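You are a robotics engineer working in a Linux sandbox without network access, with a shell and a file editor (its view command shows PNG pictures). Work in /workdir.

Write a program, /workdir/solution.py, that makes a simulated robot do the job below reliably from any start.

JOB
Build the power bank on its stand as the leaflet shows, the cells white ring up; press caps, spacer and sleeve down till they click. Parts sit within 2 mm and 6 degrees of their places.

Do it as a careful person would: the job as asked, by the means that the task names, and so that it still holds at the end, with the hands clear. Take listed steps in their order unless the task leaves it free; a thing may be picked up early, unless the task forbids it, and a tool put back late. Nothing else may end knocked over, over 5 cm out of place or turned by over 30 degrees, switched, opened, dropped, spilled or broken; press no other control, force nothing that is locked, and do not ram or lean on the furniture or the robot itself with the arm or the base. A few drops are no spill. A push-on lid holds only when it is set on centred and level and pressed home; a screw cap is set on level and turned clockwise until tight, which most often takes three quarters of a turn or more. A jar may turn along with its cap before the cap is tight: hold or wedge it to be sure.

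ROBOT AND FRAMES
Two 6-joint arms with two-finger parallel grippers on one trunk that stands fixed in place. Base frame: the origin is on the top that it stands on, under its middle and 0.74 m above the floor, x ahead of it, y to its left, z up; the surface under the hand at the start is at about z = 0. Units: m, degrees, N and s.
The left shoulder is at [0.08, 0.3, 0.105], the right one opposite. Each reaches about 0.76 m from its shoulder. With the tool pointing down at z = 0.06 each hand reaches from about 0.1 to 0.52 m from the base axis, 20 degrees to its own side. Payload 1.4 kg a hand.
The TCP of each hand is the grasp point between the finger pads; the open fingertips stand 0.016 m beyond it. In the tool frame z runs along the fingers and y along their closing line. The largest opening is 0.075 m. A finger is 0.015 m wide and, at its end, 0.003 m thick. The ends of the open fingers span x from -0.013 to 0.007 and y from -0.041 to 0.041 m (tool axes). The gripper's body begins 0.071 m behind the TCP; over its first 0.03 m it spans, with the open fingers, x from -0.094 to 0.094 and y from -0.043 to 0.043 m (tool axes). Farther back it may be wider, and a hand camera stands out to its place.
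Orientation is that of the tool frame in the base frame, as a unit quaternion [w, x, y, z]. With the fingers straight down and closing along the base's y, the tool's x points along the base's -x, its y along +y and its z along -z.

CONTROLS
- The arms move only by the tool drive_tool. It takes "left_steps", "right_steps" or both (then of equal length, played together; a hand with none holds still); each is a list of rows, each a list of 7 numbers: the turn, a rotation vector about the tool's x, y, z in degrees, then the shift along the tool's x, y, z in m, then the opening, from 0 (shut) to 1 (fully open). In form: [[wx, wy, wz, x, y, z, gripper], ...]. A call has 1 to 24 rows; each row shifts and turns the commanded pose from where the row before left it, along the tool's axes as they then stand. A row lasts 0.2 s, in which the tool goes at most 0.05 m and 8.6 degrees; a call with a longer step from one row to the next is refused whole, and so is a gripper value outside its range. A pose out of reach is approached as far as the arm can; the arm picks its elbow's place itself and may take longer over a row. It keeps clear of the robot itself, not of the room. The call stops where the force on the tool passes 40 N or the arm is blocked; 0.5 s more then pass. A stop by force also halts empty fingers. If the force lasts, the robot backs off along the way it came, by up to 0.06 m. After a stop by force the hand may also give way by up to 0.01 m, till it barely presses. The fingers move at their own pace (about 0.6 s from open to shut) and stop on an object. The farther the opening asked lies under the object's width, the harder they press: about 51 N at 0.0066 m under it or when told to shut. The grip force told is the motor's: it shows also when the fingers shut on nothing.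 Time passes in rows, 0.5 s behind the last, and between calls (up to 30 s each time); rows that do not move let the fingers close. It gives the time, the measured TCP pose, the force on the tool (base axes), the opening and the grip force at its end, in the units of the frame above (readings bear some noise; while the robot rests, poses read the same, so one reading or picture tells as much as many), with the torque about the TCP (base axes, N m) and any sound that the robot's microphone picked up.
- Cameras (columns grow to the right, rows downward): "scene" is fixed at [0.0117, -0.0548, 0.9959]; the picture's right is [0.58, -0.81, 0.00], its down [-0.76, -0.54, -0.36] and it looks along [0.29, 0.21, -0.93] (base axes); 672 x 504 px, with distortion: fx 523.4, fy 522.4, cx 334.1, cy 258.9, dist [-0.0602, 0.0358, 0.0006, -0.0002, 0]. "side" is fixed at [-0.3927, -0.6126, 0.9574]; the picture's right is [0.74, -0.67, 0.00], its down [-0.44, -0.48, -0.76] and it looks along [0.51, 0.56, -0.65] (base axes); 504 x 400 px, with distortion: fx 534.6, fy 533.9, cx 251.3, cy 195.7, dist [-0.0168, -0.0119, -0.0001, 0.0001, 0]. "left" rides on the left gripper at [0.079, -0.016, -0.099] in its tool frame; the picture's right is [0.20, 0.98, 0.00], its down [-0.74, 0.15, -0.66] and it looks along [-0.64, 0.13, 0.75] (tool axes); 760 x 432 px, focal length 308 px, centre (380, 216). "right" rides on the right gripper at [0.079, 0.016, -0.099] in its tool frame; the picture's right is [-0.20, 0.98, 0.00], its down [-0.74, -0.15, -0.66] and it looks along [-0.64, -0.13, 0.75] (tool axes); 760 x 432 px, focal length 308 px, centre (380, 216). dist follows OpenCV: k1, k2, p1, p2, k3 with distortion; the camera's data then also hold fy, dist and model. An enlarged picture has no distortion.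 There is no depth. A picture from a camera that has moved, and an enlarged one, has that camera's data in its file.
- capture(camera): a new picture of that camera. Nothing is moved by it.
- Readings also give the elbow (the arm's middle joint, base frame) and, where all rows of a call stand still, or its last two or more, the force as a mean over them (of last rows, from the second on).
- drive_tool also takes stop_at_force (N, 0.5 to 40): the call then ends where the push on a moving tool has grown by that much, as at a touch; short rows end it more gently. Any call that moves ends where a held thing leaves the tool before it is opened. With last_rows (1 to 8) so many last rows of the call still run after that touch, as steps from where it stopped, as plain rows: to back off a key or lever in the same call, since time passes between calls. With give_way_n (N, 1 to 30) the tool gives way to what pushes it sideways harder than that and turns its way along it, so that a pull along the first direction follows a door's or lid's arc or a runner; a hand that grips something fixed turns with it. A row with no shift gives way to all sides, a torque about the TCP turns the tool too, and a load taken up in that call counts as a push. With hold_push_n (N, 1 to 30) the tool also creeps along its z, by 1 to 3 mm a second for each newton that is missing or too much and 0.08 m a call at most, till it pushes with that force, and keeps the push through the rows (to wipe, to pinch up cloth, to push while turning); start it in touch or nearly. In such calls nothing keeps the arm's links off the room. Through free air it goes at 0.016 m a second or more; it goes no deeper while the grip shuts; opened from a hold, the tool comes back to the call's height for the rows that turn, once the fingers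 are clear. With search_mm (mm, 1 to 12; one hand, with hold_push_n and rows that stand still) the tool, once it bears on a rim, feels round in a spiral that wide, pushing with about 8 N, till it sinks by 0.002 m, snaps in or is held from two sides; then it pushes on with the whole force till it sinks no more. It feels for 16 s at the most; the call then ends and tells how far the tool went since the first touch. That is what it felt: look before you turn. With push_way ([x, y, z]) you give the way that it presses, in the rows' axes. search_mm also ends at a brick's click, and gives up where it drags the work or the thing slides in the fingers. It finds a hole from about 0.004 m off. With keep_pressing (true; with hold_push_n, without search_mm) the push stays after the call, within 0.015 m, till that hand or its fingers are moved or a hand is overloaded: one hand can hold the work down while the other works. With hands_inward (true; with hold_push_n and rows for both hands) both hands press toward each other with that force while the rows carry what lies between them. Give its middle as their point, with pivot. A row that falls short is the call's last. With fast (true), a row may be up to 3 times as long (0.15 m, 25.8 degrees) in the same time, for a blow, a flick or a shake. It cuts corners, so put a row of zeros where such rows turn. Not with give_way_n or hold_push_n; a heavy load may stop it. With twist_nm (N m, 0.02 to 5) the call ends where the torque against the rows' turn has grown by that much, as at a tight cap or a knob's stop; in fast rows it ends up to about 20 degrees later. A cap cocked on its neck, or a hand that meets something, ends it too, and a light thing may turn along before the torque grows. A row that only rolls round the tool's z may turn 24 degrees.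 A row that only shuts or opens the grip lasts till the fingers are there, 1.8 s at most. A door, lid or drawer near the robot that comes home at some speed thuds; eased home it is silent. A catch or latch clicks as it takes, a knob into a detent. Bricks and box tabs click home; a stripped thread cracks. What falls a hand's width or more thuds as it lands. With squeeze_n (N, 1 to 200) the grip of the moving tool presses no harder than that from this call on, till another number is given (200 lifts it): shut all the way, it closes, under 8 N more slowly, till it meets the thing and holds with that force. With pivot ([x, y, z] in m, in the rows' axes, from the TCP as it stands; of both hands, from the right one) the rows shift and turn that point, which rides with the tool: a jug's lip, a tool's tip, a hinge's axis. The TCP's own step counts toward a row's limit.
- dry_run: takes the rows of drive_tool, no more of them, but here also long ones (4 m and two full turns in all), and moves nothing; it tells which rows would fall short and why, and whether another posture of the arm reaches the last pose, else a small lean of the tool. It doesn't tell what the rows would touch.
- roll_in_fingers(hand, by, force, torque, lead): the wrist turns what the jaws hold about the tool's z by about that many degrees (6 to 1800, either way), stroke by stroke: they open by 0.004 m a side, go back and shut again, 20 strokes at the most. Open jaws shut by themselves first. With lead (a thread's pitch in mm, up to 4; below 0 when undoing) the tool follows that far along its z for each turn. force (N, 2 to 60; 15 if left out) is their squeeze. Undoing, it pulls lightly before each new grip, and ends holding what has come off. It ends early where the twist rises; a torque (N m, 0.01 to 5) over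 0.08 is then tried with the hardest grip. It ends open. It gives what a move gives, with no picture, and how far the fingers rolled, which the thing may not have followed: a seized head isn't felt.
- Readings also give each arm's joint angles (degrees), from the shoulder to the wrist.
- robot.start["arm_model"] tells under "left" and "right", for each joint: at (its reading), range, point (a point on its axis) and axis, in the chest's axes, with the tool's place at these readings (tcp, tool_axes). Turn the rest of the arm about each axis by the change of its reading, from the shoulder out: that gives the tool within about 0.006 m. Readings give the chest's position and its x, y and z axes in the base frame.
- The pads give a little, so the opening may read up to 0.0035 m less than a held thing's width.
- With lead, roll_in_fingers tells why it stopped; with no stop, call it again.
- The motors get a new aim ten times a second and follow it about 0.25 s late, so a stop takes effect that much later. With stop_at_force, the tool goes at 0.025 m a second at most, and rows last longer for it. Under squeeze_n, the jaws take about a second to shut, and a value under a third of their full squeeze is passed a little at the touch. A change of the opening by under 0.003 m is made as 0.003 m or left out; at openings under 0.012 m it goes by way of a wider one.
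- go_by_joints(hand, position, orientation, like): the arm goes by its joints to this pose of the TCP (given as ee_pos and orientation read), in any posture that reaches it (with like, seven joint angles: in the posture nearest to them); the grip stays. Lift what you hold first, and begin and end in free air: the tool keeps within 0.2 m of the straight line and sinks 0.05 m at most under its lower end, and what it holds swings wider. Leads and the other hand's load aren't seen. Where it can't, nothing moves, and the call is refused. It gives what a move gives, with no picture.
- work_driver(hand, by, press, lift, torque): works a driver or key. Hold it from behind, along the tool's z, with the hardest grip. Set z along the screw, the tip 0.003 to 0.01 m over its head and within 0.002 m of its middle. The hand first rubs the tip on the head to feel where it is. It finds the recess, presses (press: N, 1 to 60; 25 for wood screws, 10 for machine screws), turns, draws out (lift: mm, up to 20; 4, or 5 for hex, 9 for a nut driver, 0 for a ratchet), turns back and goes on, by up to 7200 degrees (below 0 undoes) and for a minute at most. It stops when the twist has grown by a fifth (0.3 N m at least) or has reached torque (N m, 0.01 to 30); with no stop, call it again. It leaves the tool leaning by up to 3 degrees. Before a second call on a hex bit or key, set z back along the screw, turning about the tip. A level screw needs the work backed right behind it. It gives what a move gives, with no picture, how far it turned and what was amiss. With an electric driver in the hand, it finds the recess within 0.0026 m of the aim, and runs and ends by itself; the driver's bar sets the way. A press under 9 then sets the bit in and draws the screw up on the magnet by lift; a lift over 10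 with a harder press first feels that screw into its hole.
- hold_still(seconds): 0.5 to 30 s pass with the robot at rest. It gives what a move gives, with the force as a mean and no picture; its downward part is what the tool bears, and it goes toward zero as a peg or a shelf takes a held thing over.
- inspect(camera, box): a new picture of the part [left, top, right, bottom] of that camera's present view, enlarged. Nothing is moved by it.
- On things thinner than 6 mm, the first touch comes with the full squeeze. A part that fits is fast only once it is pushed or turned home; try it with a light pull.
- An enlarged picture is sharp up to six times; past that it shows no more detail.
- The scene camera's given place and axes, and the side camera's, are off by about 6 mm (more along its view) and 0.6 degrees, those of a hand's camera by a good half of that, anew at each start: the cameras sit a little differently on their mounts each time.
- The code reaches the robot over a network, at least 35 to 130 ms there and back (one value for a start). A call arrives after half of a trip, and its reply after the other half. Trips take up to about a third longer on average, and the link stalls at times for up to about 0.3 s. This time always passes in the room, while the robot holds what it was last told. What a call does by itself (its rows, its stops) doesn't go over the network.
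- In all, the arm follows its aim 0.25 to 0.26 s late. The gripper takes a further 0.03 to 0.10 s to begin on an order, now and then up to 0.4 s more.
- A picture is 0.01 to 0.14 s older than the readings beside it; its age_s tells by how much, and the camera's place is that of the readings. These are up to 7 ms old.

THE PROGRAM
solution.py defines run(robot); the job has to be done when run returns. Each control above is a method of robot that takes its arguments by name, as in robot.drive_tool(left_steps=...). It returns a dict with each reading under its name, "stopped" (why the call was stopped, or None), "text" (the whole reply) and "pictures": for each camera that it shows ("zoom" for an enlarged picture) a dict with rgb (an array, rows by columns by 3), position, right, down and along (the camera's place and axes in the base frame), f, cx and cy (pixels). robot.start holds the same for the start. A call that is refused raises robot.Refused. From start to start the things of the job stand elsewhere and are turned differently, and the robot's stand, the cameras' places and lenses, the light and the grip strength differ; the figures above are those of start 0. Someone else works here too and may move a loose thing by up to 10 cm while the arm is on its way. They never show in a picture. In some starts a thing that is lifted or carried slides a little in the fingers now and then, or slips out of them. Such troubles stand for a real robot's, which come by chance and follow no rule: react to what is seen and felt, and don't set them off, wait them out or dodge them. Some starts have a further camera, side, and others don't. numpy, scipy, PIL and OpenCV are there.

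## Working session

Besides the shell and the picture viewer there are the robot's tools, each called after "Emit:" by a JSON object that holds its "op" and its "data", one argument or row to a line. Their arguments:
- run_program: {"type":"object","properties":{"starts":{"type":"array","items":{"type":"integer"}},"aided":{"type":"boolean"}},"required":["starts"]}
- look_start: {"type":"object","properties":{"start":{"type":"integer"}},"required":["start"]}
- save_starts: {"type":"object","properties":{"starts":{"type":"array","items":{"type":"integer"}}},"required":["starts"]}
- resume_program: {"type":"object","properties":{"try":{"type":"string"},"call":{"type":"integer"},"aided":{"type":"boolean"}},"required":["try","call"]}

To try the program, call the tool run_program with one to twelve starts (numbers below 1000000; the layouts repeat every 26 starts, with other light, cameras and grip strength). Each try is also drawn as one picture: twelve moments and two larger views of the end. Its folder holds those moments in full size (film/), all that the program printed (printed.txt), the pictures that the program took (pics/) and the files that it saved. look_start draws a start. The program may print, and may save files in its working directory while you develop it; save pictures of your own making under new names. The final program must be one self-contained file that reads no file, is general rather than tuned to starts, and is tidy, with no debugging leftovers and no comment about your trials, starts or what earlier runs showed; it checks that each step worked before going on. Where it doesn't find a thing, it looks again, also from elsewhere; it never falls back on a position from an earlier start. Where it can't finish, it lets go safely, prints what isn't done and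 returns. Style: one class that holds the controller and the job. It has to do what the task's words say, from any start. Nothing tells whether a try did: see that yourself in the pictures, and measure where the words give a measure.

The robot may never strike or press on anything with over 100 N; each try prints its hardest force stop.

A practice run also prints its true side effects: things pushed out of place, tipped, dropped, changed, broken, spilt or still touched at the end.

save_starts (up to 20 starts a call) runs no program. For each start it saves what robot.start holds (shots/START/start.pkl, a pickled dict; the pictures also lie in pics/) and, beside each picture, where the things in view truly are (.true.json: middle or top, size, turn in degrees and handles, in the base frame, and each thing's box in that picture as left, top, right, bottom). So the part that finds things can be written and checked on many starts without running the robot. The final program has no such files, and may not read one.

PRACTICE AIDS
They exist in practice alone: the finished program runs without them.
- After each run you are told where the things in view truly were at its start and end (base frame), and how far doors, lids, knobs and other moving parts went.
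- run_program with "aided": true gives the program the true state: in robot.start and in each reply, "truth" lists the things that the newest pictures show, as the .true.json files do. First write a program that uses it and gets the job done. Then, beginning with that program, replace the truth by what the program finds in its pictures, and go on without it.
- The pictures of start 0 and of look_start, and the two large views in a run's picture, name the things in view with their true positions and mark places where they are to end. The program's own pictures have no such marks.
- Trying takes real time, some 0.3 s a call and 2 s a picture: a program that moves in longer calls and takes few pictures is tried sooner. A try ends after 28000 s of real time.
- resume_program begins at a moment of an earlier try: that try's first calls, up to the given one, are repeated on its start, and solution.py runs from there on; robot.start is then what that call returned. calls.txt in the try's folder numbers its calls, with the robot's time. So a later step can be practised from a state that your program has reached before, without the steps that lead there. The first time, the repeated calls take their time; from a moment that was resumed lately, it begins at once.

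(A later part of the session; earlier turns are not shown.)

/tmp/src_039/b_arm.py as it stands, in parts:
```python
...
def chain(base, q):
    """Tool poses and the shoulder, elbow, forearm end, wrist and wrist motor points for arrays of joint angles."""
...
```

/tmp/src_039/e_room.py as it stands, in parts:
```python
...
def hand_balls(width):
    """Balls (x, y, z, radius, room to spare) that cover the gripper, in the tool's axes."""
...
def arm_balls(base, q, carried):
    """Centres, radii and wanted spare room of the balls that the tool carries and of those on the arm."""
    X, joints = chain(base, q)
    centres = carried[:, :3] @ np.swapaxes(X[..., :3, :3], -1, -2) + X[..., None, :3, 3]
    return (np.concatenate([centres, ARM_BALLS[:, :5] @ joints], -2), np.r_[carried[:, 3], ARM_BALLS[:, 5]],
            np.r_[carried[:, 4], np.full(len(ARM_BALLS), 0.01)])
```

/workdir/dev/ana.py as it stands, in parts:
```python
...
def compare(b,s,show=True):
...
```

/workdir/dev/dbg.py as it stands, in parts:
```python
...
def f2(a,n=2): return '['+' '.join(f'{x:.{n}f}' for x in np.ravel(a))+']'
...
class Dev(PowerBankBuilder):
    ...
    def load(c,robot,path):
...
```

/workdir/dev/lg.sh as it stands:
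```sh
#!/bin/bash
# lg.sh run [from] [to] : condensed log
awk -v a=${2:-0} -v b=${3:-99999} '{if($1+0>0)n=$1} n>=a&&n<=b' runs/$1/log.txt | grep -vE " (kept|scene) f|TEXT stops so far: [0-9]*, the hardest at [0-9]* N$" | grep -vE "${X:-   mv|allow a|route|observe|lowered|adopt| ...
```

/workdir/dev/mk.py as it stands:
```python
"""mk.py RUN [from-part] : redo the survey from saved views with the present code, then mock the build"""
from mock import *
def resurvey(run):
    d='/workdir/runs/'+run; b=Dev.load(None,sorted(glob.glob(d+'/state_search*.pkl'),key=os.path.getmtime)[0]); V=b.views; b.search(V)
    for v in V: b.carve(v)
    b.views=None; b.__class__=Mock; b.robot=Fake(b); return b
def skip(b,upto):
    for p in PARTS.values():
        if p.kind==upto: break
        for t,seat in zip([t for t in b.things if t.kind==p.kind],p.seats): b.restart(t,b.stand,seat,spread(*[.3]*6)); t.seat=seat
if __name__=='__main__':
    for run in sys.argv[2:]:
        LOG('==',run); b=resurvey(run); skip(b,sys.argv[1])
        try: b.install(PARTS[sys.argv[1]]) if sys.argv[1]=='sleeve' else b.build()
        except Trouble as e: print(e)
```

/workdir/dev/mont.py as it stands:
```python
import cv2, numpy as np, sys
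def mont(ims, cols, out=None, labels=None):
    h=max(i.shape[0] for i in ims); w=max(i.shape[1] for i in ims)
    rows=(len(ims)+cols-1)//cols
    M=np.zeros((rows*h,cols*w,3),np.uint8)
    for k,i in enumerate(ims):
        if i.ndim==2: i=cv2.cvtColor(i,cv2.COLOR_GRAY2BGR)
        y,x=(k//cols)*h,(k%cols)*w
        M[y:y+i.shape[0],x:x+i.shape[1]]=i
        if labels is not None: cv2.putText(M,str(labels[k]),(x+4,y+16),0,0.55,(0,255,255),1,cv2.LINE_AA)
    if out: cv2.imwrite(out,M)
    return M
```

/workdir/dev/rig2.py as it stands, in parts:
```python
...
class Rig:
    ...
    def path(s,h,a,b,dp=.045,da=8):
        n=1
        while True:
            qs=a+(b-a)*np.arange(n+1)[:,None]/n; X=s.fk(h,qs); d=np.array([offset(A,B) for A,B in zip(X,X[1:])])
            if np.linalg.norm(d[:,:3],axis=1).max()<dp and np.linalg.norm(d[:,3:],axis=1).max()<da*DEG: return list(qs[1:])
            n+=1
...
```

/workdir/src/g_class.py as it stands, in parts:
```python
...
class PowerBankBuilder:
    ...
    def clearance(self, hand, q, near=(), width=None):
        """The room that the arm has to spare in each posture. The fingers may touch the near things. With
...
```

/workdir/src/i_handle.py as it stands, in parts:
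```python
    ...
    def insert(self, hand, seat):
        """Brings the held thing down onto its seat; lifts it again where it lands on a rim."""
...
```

View /workdir/v/a.png

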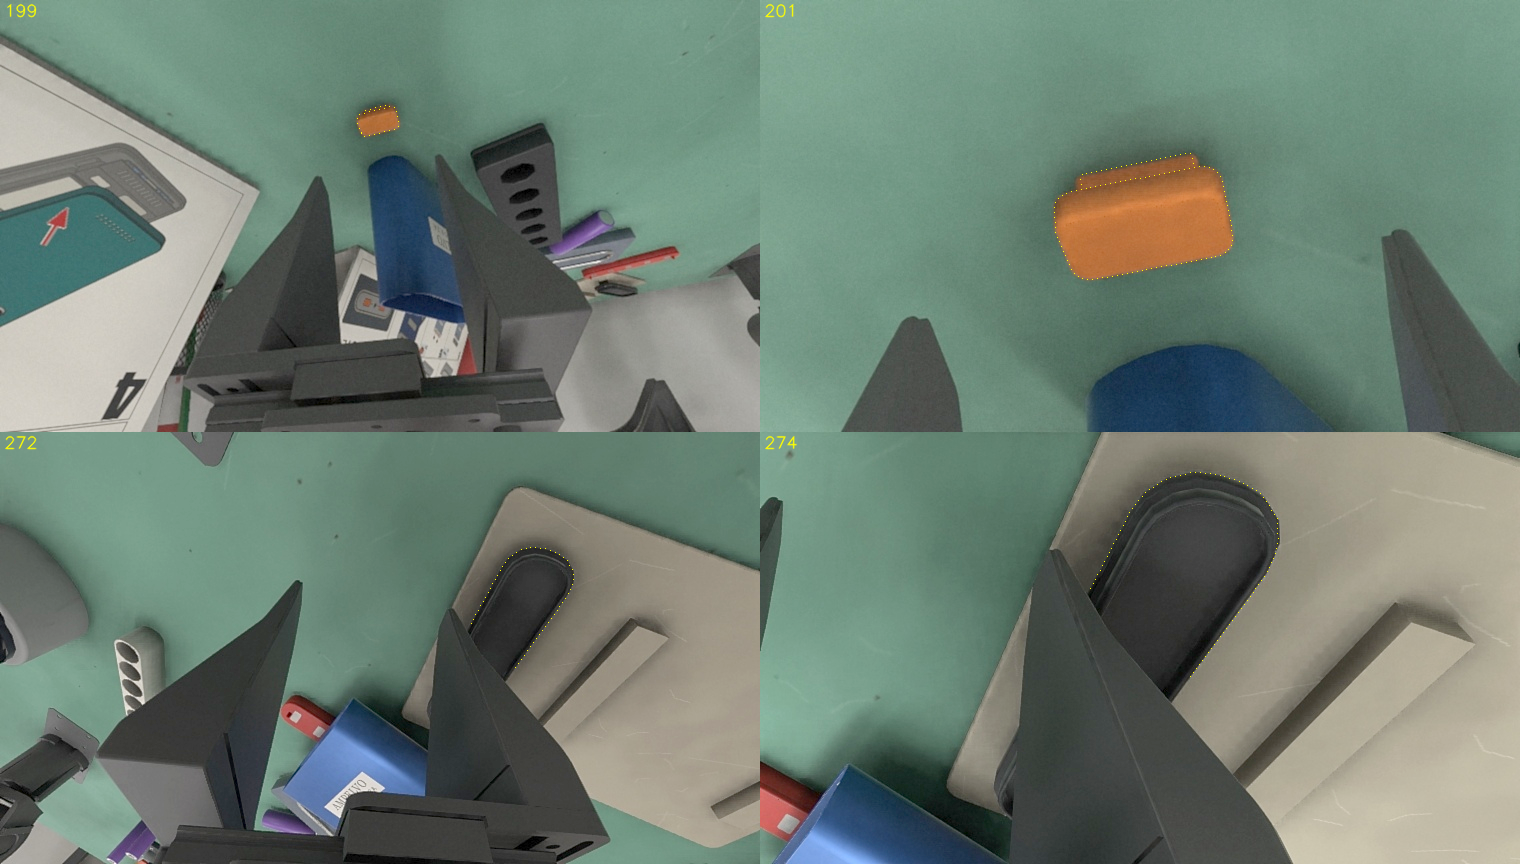

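```bash
cd /workdir; for s in 6 8; do echo == $s; grep -E "LOST|rough|identify|TRUTH|TROUBLE|PLAN|width|TEXT" runs/040_start$s/log.txt | grep -v "injected drop" | grep -vE "stops so far: [0-9]*, the hardest at [0-9]* N$|heard: thud$" | awk '/rough/{print; getline; next} {print}' | cut -c1-140; done; python3 - <<'E'
import pickle,glob,numpy as np
S=[];F=[]
for p in glob.glob('/workdir/runs/03[69]*/moves.pkl'):
    with open(p,'rb') as f:
        while True:
            try: m=pickle.load(f); S.append(m['sag'])
            except EOFError: break
print(np.percentile(np.degrees(S),[0,1,50,99,100],axis=0).round(2))
E
cat runs/03[69]*/log.txt | grep "   mv" | sed 's/.*miss \[//; s/\].*//' | python3 -c "
import sys,numpy as np
M=np.abs(np.loadtxt(sys.stdin)); print(len(M),np.percentile(M,[90,99,99.7,100],axis=0).round(1))"
```

```text
== 6
36 PLAN dust cap [289 10 0] left  lean 0 z 21 cost 0.1 seat 26/-1
43 width dust cap 11.00
45 LOST dust cap [229 47 129]
60 rough dust cap [286 19 5] 0.24
66 identify dust cap [(0.78, 0.7), (0.56, -0.7), (0.0, -0.1), (0.0, 0.1)]
   TRUTH dust cap [292 17 5] z [0.0, 0.009] yaw 101.0 tilt 180 | est [287 19 1] yaw -80 tilt 37
66 PLAN cell [306 68 0] left  lean 0 z 66 cost 0.0 seat -42/-1
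73 width cell 17.40
76 LOST cell [211 4 106]
90 rough cell [299 62 7] 0.52
97 identify cell [(0.92, -0.0), (0.91, 0.0), (0.92, -0.0), (0.92, 0.0), (0.91, -0.0), (0.92, 0.0)]
   TRUTH cell [305 61 9] z [-0.003, 0.021] yaw -57.0 tilt 90 | est [298 63 8] yaw 124 tilt 90
97 PLAN cell [325 81 8] left  lean 70 z 59 cost 11.0 seat -42/-1
105 width cell 17.40
   TRUTH cell [298 126 9] z [-0.003, 0.021] yaw 179.0 tilt 90 | est [292 128 9] yaw -89 tilt 90
115 PLAN plate [213 378 13] left  lean 0 z 15 cost 0.0 seat 0/-1
122 width plate 20.60
125 LOST plate [231 66 66]
140 rough plate [245 96 7] 0.39
149 identify plate [(0.89, 1.0), (1.0, -1.0), (0.89, 1.0), (1.0, -1.0)]
   TRUTH plate [253 93 2] z [0.0, 0.003] yaw 106.0 tilt 0 | est [247 95 -1] yaw 106 tilt 179
149 PLAN plate [247 95 1] right  lean -30 z 15 cost 7284.8 seat 0/-1
149 PLAN board [317 338 13] left  lean 0 z 15 cost 0.0 seat 0/-1
156 width board 18.60
159 LOST board [235 64 127]
173 PLAN dust cap [136 -65 0] left  lean 0 z 21 cost 0.1 seat 26/-1
184 width dust cap 11.30
186 LOST dust cap [209 49 142]
199 rough dust cap [240 -81 40] 0.21
208 identify dust cap [(1.0, 1.0), (0.78, -1.0), (0.1, -0.0), (0.16, 0.0)]
   TRUTH dust cap [252 -87 5] z [0.0, 0.009] yaw -64.0 tilt 180 | est [247 -84 1] yaw 116 tilt 1
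208 PLAN bridge [241 293 6] left  lean 0 z 20 cost 0.0 seat 0/-1
219 width bridge 25.20
221 LOST bridge [267 153 96]
234 rough bridge [265 241 7] 0.67
240 identify bridge [(0.16, 0.4), (0.54, -0.4), (0.52, 1.0), (0.49, -1.0), (0.28, 0.6), (0.61, -0.6)]
   TRUTH bridge [216 214 8] z [0.0, 0.015] yaw -120.0 tilt 0 | est [260 243 13] yaw 76 tilt 134
240 PLAN top cap [125 -125 0] right  lean 10 z 20 cost 0.5 seat 0/1
249 width top cap 29.00
251 LOST top cap [113 4 124]
266 LOST bridge [260 243 13]
266 rough top cap [114 -34 12] 0.38
274 identify top cap [(0.98, 1.0), (0.81, -1.0), (0.97, 1.0), (0.9, -1.0), (0.16, 1.0), (0.26, -1.0)]
   TRUTH top cap [118 -35 10] z [-0.002, 0.021] yaw 169.0 tilt 35 | est [111 -35 11] yaw 169 tilt 34
274 rough bridge [206 212 19] 0.35
285 identify bridge [(1.0, 1.0), (0.91, -1.0), (1.0, 1.0), (0.95, -1.0)]
   TRUTH bridge [216 214 8] z [0.0, 0.015] yaw -120.0 tilt 0 | est [209 217 7] yaw 60 tilt 0
285 PLAN foot cap [160 398 13] left  lean -10 z 19 cost 16.1 seat 0/-1
   TEXT the left forearm leant on something, up to 18 N
   TEXT the left forearm leant on something, up to 31 N
   TEXT the left forearm leant on something, up to 30 N | stopped in row 8 (left hand): the arm was blocked (forearm on something outside); 
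TROUBLE the left arm was stopped: stopped in row 8 (left hand): the arm was blocked (forearm on something outside); the commanded pose is no
   TEXT the left forearm leant on something, up to 11 N
292 PLAN cell [428 183 -0] left  lean 0 z 66 cost 0.2 seat -42/-1
   TEXT the left forearm leant on something, up to 8 N
   TEXT the left forearm leant on something, up to 24 N | stopped in row 4 (left hand): the arm was blocked; the commanded pose is now the m
TROUBLE the left arm was stopped: stopped in row 4 (left hand): the arm was blocked; the commanded pose is now the measured one
   TEXT the left forearm leant on something, up to 18 N
295 PLAN cell [428 183 -0] left  lean 0 z 66 cost 0.2 seat -42/-1
   TEXT the left forearm leant on something, up to 9 N
   TEXT the left forearm leant on something, up to 21 N | stopped in row 7 (left hand): the arm was blocked; the commanded pose is now the m
TROUBLE2 the left arm was stopped: stopped in row 7 (left hand): the arm was blocked; the commanded pose is now the measured one
   TEXT the left forearm leant on something, up to 27 N | stopped in row 6 (left hand): the arm was blocked (forearm on something outside); 
TROUBLE3 the left arm was stopped: stopped in row 6 (left hand): the arm was blocked (forearm on something outside); the commanded pose is n
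298 PLAN spacer [398 136 -0] left  lean 30 z 26 cost 3.9 seat 0/-1
   TEXT the left forearm leant on something, up to 20 N | stopped in row 4 (left hand): the arm was blocked; the commanded pose is now the m
TROUBLE the left arm was stopped: stopped in row 4 (left hand): the arm was blocked; the commanded pose is now the measured one
   TEXT the left forearm leant on something, up to 42 N | hardest press of base, trunk or arm so far: 42 N | stopped in row 7 (left hand): t
TROUBLE2 the left arm was stopped: stopped in row 7 (left hand): the arm was blocked (forearm on something outside); the commanded pose is n
   TEXT the left forearm leant on something, up to 44 N | hardest press of base, trunk or arm so far: 43 N | stopped in row 7 (left hand): t
TROUBLE3 the left arm was stopped: stopped in row 7 (left hand): the arm was blocked (forearm on something outside); the commanded pose is n
== 8
36 PLAN dust cap [187 63 0] left  lean 10 z 21 cost 0.4 seat 26/-1
43 width dust cap 10.60
45 LOST dust cap [349 55 122]
58 rough dust cap [247 45 5] 0.24
66 identify dust cap [(0.5, 0.9), (0.43, -0.9), (0.24, -0.0), (0.44, 0.0), (0.01, 0.2), (0.0, -0.2)]
   TRUTH dust cap [241 33 5] z [-0.003, 0.012] yaw -3.0 tilt 58 | est [247 44 5] yaw 175 tilt 19
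66 PLAN cell [148 16 0] left  lean 10 z 66 cost 0.7 seat -42/-1
73 width cell 17.50
   TEXT stopped in row 6 (left hand): the held thing left the tool; the commanded pose is now the measured one
74 LOST cell [147 16 56]
TROUBLE the left arm was stopped: stopped in row 6 (left hand): the held thing left the tool; the commanded pose is now the measured one
89 rough cell [625 243 37] 0.10
95 identify cell [(0.1, 0.5), (0.0, -0.5), (0.05, -0.5), (0.07, 0.5), (0.02, -0.5), (0.09, 0.5)]
   TRUTH cell [446 -124 33] z [0.0, 0.065] yaw 169.0 tilt 0 | est [608 232 50] yaw 70 tilt 58
95 PLAN plate [299 261 13] left  lean 0 z 15 cost 0.1 seat 0/-1
106 width plate 20.50
109 LOST plate [402 59 65]
122 LOST cell [0 0 -968]
122 rough plate [400 63 0] 0.60
130 identify plate [(0.99, 1.0), (1.0, -1.0), (0.99, 1.0), (1.0, -1.0), (0.26, 0.9), (0.46, -0.9)]
   TRUTH plate [394 45 2] z [0.0, 0.003] yaw 84.0 tilt 0 | est [400 61 0] yaw -95 tilt 178
130 PLAN plate [400 61 2] left  lean -30 z 15 cost 6838.5 seat 0/1
130 PLAN board [411 255 13] left  lean 10 z 15 cost 0.5 seat 0/-1
136 width board 18.50
138 LOST board [407 58 136]
152 LOST cell [0 0 -968]
152 rough board [449 84 9] 0.07
159 identify board [(0.61, 0.7), (0.73, -0.7), (0.61, 0.7), (0.74, -0.7), (0.21, 0.8), (0.82, -0.8)]
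   TRUTH board [439 66 6] z [-0.005, 0.016] yaw -101.0 tilt 126 | est [446 83 5] yaw 79 tilt 133
159 PLAN board [450 83 9] left  lean -30 z 15 cost 3960.6 seat 0/1
159 PLAN dust cap [222 77 0] left  lean 10 z 21 cost 0.4 seat 26/-1
166 width dust cap 11.00
168 LOST dust cap [420 74 149]
182 LOST cell [0 0 -968]
182 rough dust cap [426 -12 0] 0.30
189 identify dust cap [(0.75, 0.9), (0.48, -0.9), (0.0, -0.3), (0.0, 0.3), (0.17, 0.2), (0.18, -0.2)]
   TRUTH dust cap [415 -27 5] z [-0.003, 0.012] yaw 0.0 tilt 58 | est [422 -12 1] yaw 1 tilt 56
189 PLAN bridge [364 231 5] left  lean 0 z 20 cost 0.4 seat 0/-1
197 width bridge 25.40
199 LOST bridge [365 223 39]
213 LOST cell [0 0 -968]
213 rough bridge [359 231 11] 0.66
221 identify bridge [(0.99, 0.9), (0.9, -0.9)]
   TRUTH bridge [356 216 13] z [0.005, 0.02] yaw 77.0 tilt 0 | est [359 232 11] yaw -101 tilt 0
221 PLAN top cap [306 -176 -0] right  lean 20 z 20 cost 2.7 seat 0/1
229 width top cap 28.80
   TEXT stopped in row 5 (right hand): the held thing left the tool; the commanded pose is now the measured one
231 LOST top cap [302 -174 85]
   TEXT right hand out of reach, approached as far as the arm can: row 5 (row 5: joint 6 at its end (1 is at the shoulder); short by 0.02 m 
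TROUBLE2 the right arm was stopped: out of reach
232 PLAN foot cap [243 265 13] left  lean 0 z 19 cost 0.1 seat 0/-1
243 width foot cap 28.80
245 LOST foot cap [318 204 74]
259 LOST cell [0 0 -968]
259 rough foot cap [257 257 13] 0.40
267 identify foot cap [(0.77, 1.0), (0.77, -1.0)]
   TRUTH foot cap [255 244 15] z [0.004, 0.026] yaw -95.0 tilt 24 | est [257 258 14] yaw -94 tilt 17
267 PLAN cell [285 -52 0] left  lean 10 z 66 cost 1.2 seat -42/-1
274 width cell 17.50
276 LOST cell [434 -3 116]
290 LOST spacer [451 -9 11]
290 LOST dust cap [422 -12 1]
290 LOST cell [0 0 -968]
290 rough spacer [477 -16 17] 0.44
296 identify spacer [(0.18, 1.0), (0.32, 0.0), (0.79, -1.0), (0.58, -0.0), (0.31, 0.4), (0.29, 0.9), (0.25, -0.4), (0.5, -0.9), (0.33, 1.0),
   TRUTH spacer [468 -33 11] z [0.0, 0.022] yaw -74.0 tilt 0 | est [477 -19 11] yaw -73 tilt 166
296 rough dust cap [426 13 3] 0.23
306 identify dust cap [(0.7, 0.6), (0.46, -0.6), (0.14, 0.2), (0.17, -0.2), (0.39, -0.1), (0.36, 0.1)]
   TRUTH dust cap [418 -4 5] z [-0.003, 0.012] yaw 137.0 tilt 58 | est [426 12 3] yaw -41 tilt 58
306 rough cell [410 -79 15] 0.27
315 identify cell [(0.96, -0.0), (0.96, 0.0), (0.93, 0.0), (0.93, -0.0), (0.96, -0.0), (0.96, 0.0)]
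   TRUTH cell [402 -94 9] z [-0.003, 0.021] yaw -144.0 tilt 90 | est [411 -79 9] yaw -143 tilt 90
315 rough cell [639 228 34] 0.11
324 identify cell [(0.06, 1.0), (0.15, -1.0), (0.1, 1.0), (0.02, -1.0), (0.1, 1.0), (0.15, -1.0)]
   TRUTH cell [402 -94 9] z [-0.003, 0.021] yaw -144.0 tilt 90 | est [642 229 34] yaw -7 tilt 164
[[-0.99 -2.02 -1.27 -2.87 -0.96 -0.67]
 [-0.43 -0.92 -1.01 -1.57 -0.74 -0.46]
 [ 0.04 -0.05 -0.17 -0.14 -0.02  0.04]
 [ 0.77  0.61  1.81  0.45  0.74  0.95]
 [ 1.18  0.88  2.64  0.96  1.13  1.43]]
1747 [[  0.4   0.7   0.7   0.6   0.4   0.5]
 [  1.3   1.5   1.9   2.4   1.2   1.4]
 [  6.2   2.8   6.3   3.3   2.    9.5]
 [ 38.8  20.3  45.1  16.8   8.3 132. ]]
```

```bash
cd /workdir; X='allow|identify|TRUTH' W=200 dev/lg.sh 040_start6 285 293; X='allow|identify|TRUTH' W=220 dev/lg.sh 040_start8 230 232 | head -12; python3 - <<'E'
import cv2,sys,glob
sys.path.insert(0,'dev')
from mont import mont
a=cv2.imread('runs/040_start6/film/'+sorted(__import__('os').listdir('runs/040_start6/film'))[-1]); print(a.shape); cv2.imwrite('v/a.png',a)
E
```

```text
285 IDENT True
285 PLAN foot cap [160 398 13] left  lean -10 z 19 cost 16.1 seat 0/-1
285 route left 0.0 [-37 -9 7 53 -9 36 53 -9 36]
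   TEXT the left forearm leant on something, up to 18 N
287    mv l 42 t485 d [92.6 10.4 -0.3 -0.6 -3.1 -77.4] miss [-2.87 -0.47 -0.42 0.74 -0.63 0.49] F [3.6 -3.0 1.3]
288 observe foot cap left f307 OK m1.00 s1.00 [-3.0 3.1 2.5 0.1 -0.1 -0.0]
   TEXT the left forearm leant on something, up to 31 N
289    mv l 5 t486 d [3.2 1.0 5.2 -6.2 0.8 -0.1] miss [-1.41 -1.74 -0.86 0.76 0.50 0.00] F [3.1 -4.7 4.3]
290 observe foot cap left f523 OK m1.00 s1.00 [0.3 0.2 -0.9 0.0 0.4 0.1]
   TEXT the left forearm leant on something, up to 30 N | stopped in row 8 (left hand): the arm was blocked (forearm on something outside); the commanded pose is now the measured one
291    mv l 9 t488 d [1.6 4.1 4.0 -5.9 -0.5 0.0] miss [-1.47 -4.89 -1.56 2.51 0.04 0.06] F [-1.3 -1.1 -0.1]
TROUBLE the left arm was stopped: stopped in row 8 (left hand): the arm was blocked (forearm on something outside); the commanded pose is now the measured one
   TEXT the left forearm leant on something, up to 11 N
292    mv l 6 t490 d [0.0 -1.9 -5.6 7.5 -0.0 0.0] miss [1.10 1.67 1.10 3.12 0.40 -0.10] F [0.2 -1.6 -1.1]
292 PLAN cell [428 183 -0] left  lean 0 z 66 cost 0.2 seat -42/-1
292 route right 0.0 [-15 -8 13 -30 -8 13 -30 -8 13]
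   TEXT the left forearm leant on something, up to 8 N
293    mv r 5 t492 d [-14.8 0.1 -0.7 0.5 -0.3 0.2] miss [0.40 0.38 -0.24 0.16 0.00 -0.00] F [-1.0 0.3 -1.7]
293 route left 0.0 [53 -11 38 -12 29 -21 -12 29 -21]
   TEXT the left forearm leant on something, up to 24 N | stopped in row 4 (left hand): the arm was blocked; the commanded pose is now the measured one
230    mv r 6 t324 d [0.0 -2.1 -3.9 6.1 -0.0 0.0] miss [0.10 0.25 0.73 -0.48 0.00 -0.00] F [-0.9 0.0 -2.0]
230 route right 0.0 [21 -3 23 57 27 -26 57 27 -26]
   TEXT stopped in row 5 (right hand): the held thing left the tool; the commanded pose is now the measured one
231 INJECT ['move', 'travel'] 13 17 0
231 LOST top cap [302 -174 85]
231    mv r 17 t326 d [35.7 26.9 -60.4 22.0 -9.9 43.0] miss [-35.42 -29.52 48.76 -7.82 9.89 -42.72] F [-1.0 -1.8 -0.4]
TROUBLE injected drop
231 route right 0.0 [22 -3 22 -30 -8 13 -30 -8 13]
   TEXT right hand out of reach, approached as far as the arm can: row 5 (row 5: joint 6 at its end (1 is at the shoulder); short by 0.02 m and 1.0 degrees)
232    mv r 27 t328 d [-51.6 -5.6 -9.8 15.2 -18.3 75.9] miss [15.80 19.78 4.26 -9.74 16.30 -116.30] F [-2.3 1.2 -1.1]
TROUBLE2 the right arm was stopped: out of reach
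232 PLAN foot cap [243 265 13] left  lean 0 z 19 cost 0.1 seat 0/-1
(400, 640, 3)
```

View /workdir/v/a.png

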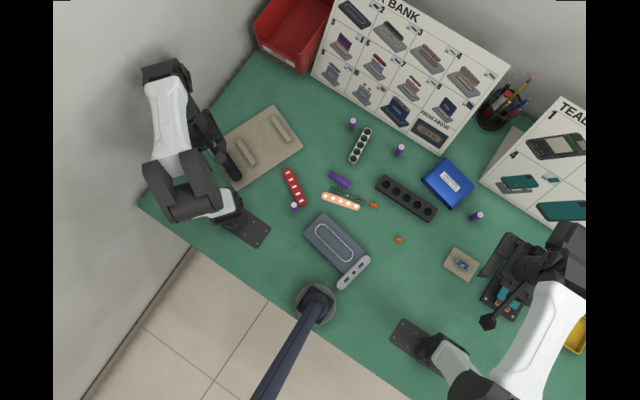

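```bash
cd /workdir; cat > /tmp/w.py <<'E'
import sys; sys.path.insert(0,'/workdir/dev')
from mock import *
d='/workdir/runs/040_start6/'
b=Dev.load(None,d+'state_close285.pkl'); h=b.hands[0]
y=COLUMNS[...,1]; bare=b.heights==0; print('wall',y[:,bare.sum(0)>10].max(), [(round(y[0,k],3),bare[:,k].sum()) for k in range(y.shape[1]) if .42<y[0,k]<.56][::2])
M=[]
with open(d+'moves.pkl','rb') as f:
    while True:
        try: M.append(pickle.load(f))
        except EOFError: break
print(h.error[0]/DEG)
for m in M:
    if m['n'] in (287,289,291,292):
        q=m['r1']; X,J=chain(h.base,q+h.error[0]); print(m['n'],f2(q/DEG,0),'tcp',f2(X[:3,3]*1e3,0),'joints',f2(J[1:]*1e3,0), 'clear %.1f'%(b.clearance(h,q)*1e3))
        c,r,s=arm_balls(h.base,q+h.error[0],hand_balls(.05)); k=np.argsort(-(c[:,1]+r))[:4]; print('   ',[(f2(c[i]*1e3,0),r[i],round(c[i,1]+r[i],3)) for i in k])
compare(Dev.load(None,d+'state_survey.pkl'),6)
E
OMP_NUM_THREADS=1 python3 /tmp/w.py; cat dev/why.py; python3 - <<'E'
import cv2,glob
fs=sorted(glob.glob('/workdir/runs/040_start6/film/*')); print(fs[-3:])
E
ls runs/040_start6/
```

```text
wall 0.538000000000001 [(np.float64(0.424), np.int64(67)), (np.float64(0.436), np.int64(67)), (np.float64(0.448), np.int64(66)), (np.float64(0.46), np.int64(65)), (np.float64(0.472), np.int64(65)), (np.float64(0.484), np.int64(65)), (np.float64(0.496), np.int64(68)), (np.float64(0.508), np.int64(70)), (np.float64(0.52), np.int64(73)), (np.float64(0.532), np.int64(74)), (np.float64(0.544), np.int64(0)), (np.float64(0.556), np.int64(0))]
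[ 0.609 -0.717  0.428  1.977  0.656 -0.357]
287 [50 -9 36 71 -4 -15] tcp [165 394 81] joints [44 280 365 199 471 309 192 461 236 223 500 228] clear -13.4
    [('[223 500 228]', np.float64(0.048), np.float64(0.548)), ('[199 471 309]', np.float64(0.045), np.float64(0.516)), ('[163 490 115]', np.float64(0.014), np.float64(0.504)), ('[194 467 270]', np.float64(0.036000000000000004), np.float64(0.503))]
289 [52 -10 40 66 -3 -15] tcp [159 400 62] joints [43 277 365 190 470 294 184 462 220 214 501 214] clear -17.0
    [('[214 501 214]', np.float64(0.048), np.float64(0.549)), ('[190 470 294]', np.float64(0.045), np.float64(0.515)), ('[154 494 100]', np.float64(0.014), np.float64(0.508)), ('[165 489 114]', np.float64(0.018000000000000002), np.float64(0.507))]
291 [52 -11 43 62 -3 -15] tcp [161 400 52] joints [40 274 364 186 465 286 181 459 213 211 499 207] clear -18.6
    [('[211 499 207]', np.float64(0.048), np.float64(0.547)), ('[186 465 286]', np.float64(0.045), np.float64(0.51)), ('[155 494 92]', np.float64(0.014), np.float64(0.508)), ('[166 488 107]', np.float64(0.018000000000000002), np.float64(0.506))]
292 [53 -11 38 73 -3 -15] tcp [147 388 80] joints [40 273 364 185 471 306 176 459 233 205 499 223] clear -25.9
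    [('[205 499 223]', np.float64(0.048), np.float64(0.547)), ('[185 471 306]', np.float64(0.045), np.float64(0.516)), ('[179 466 266]', np.float64(0.036000000000000004), np.float64(0.502)), ('[142 484 113]', np.float64(0.014), np.float64(0.498))]
6 shift [-6 3 -0] rot -0.5 rms 0.9 bad [] missing []
from mk import *
def why(b,t,n=4):
    part=t.part; X=b.pose(t)@symmetries(t.kind,b.pose(t))[:,None]@part.grips; S=b.strain(X,.025); w=part.width+.012; C=b.crowding(X,.025,S.copy(),[t],w)
    for i in np.argsort((S+.2*C).ravel())[:n]:
        h,f,k=np.unravel_index(i,S.shape); hand=b.hands[h]; q=inverse(hand.base,X[f,k])
        hb=hand_balls(w); c,r,s=arm_balls(hand.base,np.nan_to_num(q),hb); D={'room':room_distance(b.room(),c)+.005}
        for j,(Y,R,H) in enumerate(FIXTURES): D['fix%d'%j]=prism_distance(Y,(R,R),H,c)-np.minimum(r,.015)+(np.arange(len(r))>=len(hb))*(j==2+h)
        for o in b.found():
            if o is not t: D[o.kind+str(o.slot.start)]=prism_distance(b.pose(o),o.shape.high,o.shape.high[2],c)
        m=min(D,key=lambda m:(D[m]-r-s).min()); j=(D[m]-r-s).argmin()
        print(hand.name,f,k,f2(X[f,k][:3,2]),'%.1f %.1f'%(S[h,f,k],C[h,f,k]),f2(q/DEG,0),m,'%.0f'%((D[m]-r-s)[j]*1e3),f2(hb[j]*1e3,0) if j<len(hb) else 'arm%d'%(j-len(hb)),f2(c[j]*1e3,0))
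    print('seat',b.seat_costs(t)[1].min(1).round(0))
if __name__=='__main__':
    b=mock(sys.argv[1])
    for t in b.found(sys.argv[2]):
        if t.seat is None: print(f2(b.pose(t)[:3,3]*1e3,0)); why(b,t)
['/workdir/runs/040_start6/film/09_363s.png', '/workdir/runs/040_start6/film/10_418s.png', '/workdir/runs/040_start6/film/11_512s.png']
calls.txt
film
film.png
log.txt
moves.pkl
obs.pkl
pics
printed.txt
solution.py
state_close149.pkl
state_close208.pkl
state_close240.pkl
state_close274.pkl
state_close285.pkl
state_close66.pkl
state_close97.pkl
state_search140.pkl
state_search173.pkl
state_search199.pkl
state_search234.pkl
state_search266.pkl
state_search36.pkl
state_search60.pkl
state_search90.pkl
state_survey.pkl
view000.jpg
view001.jpg
view002.jpg
view003.jpg
view004.jpg
view005.jpg
view006.jpg
view007.jpg
view008.jpg
view009.jpg
view010.jpg
view011.jpg
view012.jpg
view013.jpg
view014.jpg
view015.jpg
view016.jpg
view017.jpg
view018.jpg
view019.jpg
view020.jpg
view021.jpg
view022.jpg
view023.jpg
view024.jpg
view025.jpg
view026.jpg
view027.jpg
view028.jpg
view029.jpg
view030.jpg
view031.jpg
view032.jpg
view033.jpg
view034.jpg
view035.jpg
view036.jpg
view037.jpg
view038.jpg
view039.jpg
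view040.jpg
view041.jpg
view042.jpg
view043.jpg
view044.jpg
view045.jpg
view046.jpg
view047.jpg
view048.jpg
view049.jpg
```

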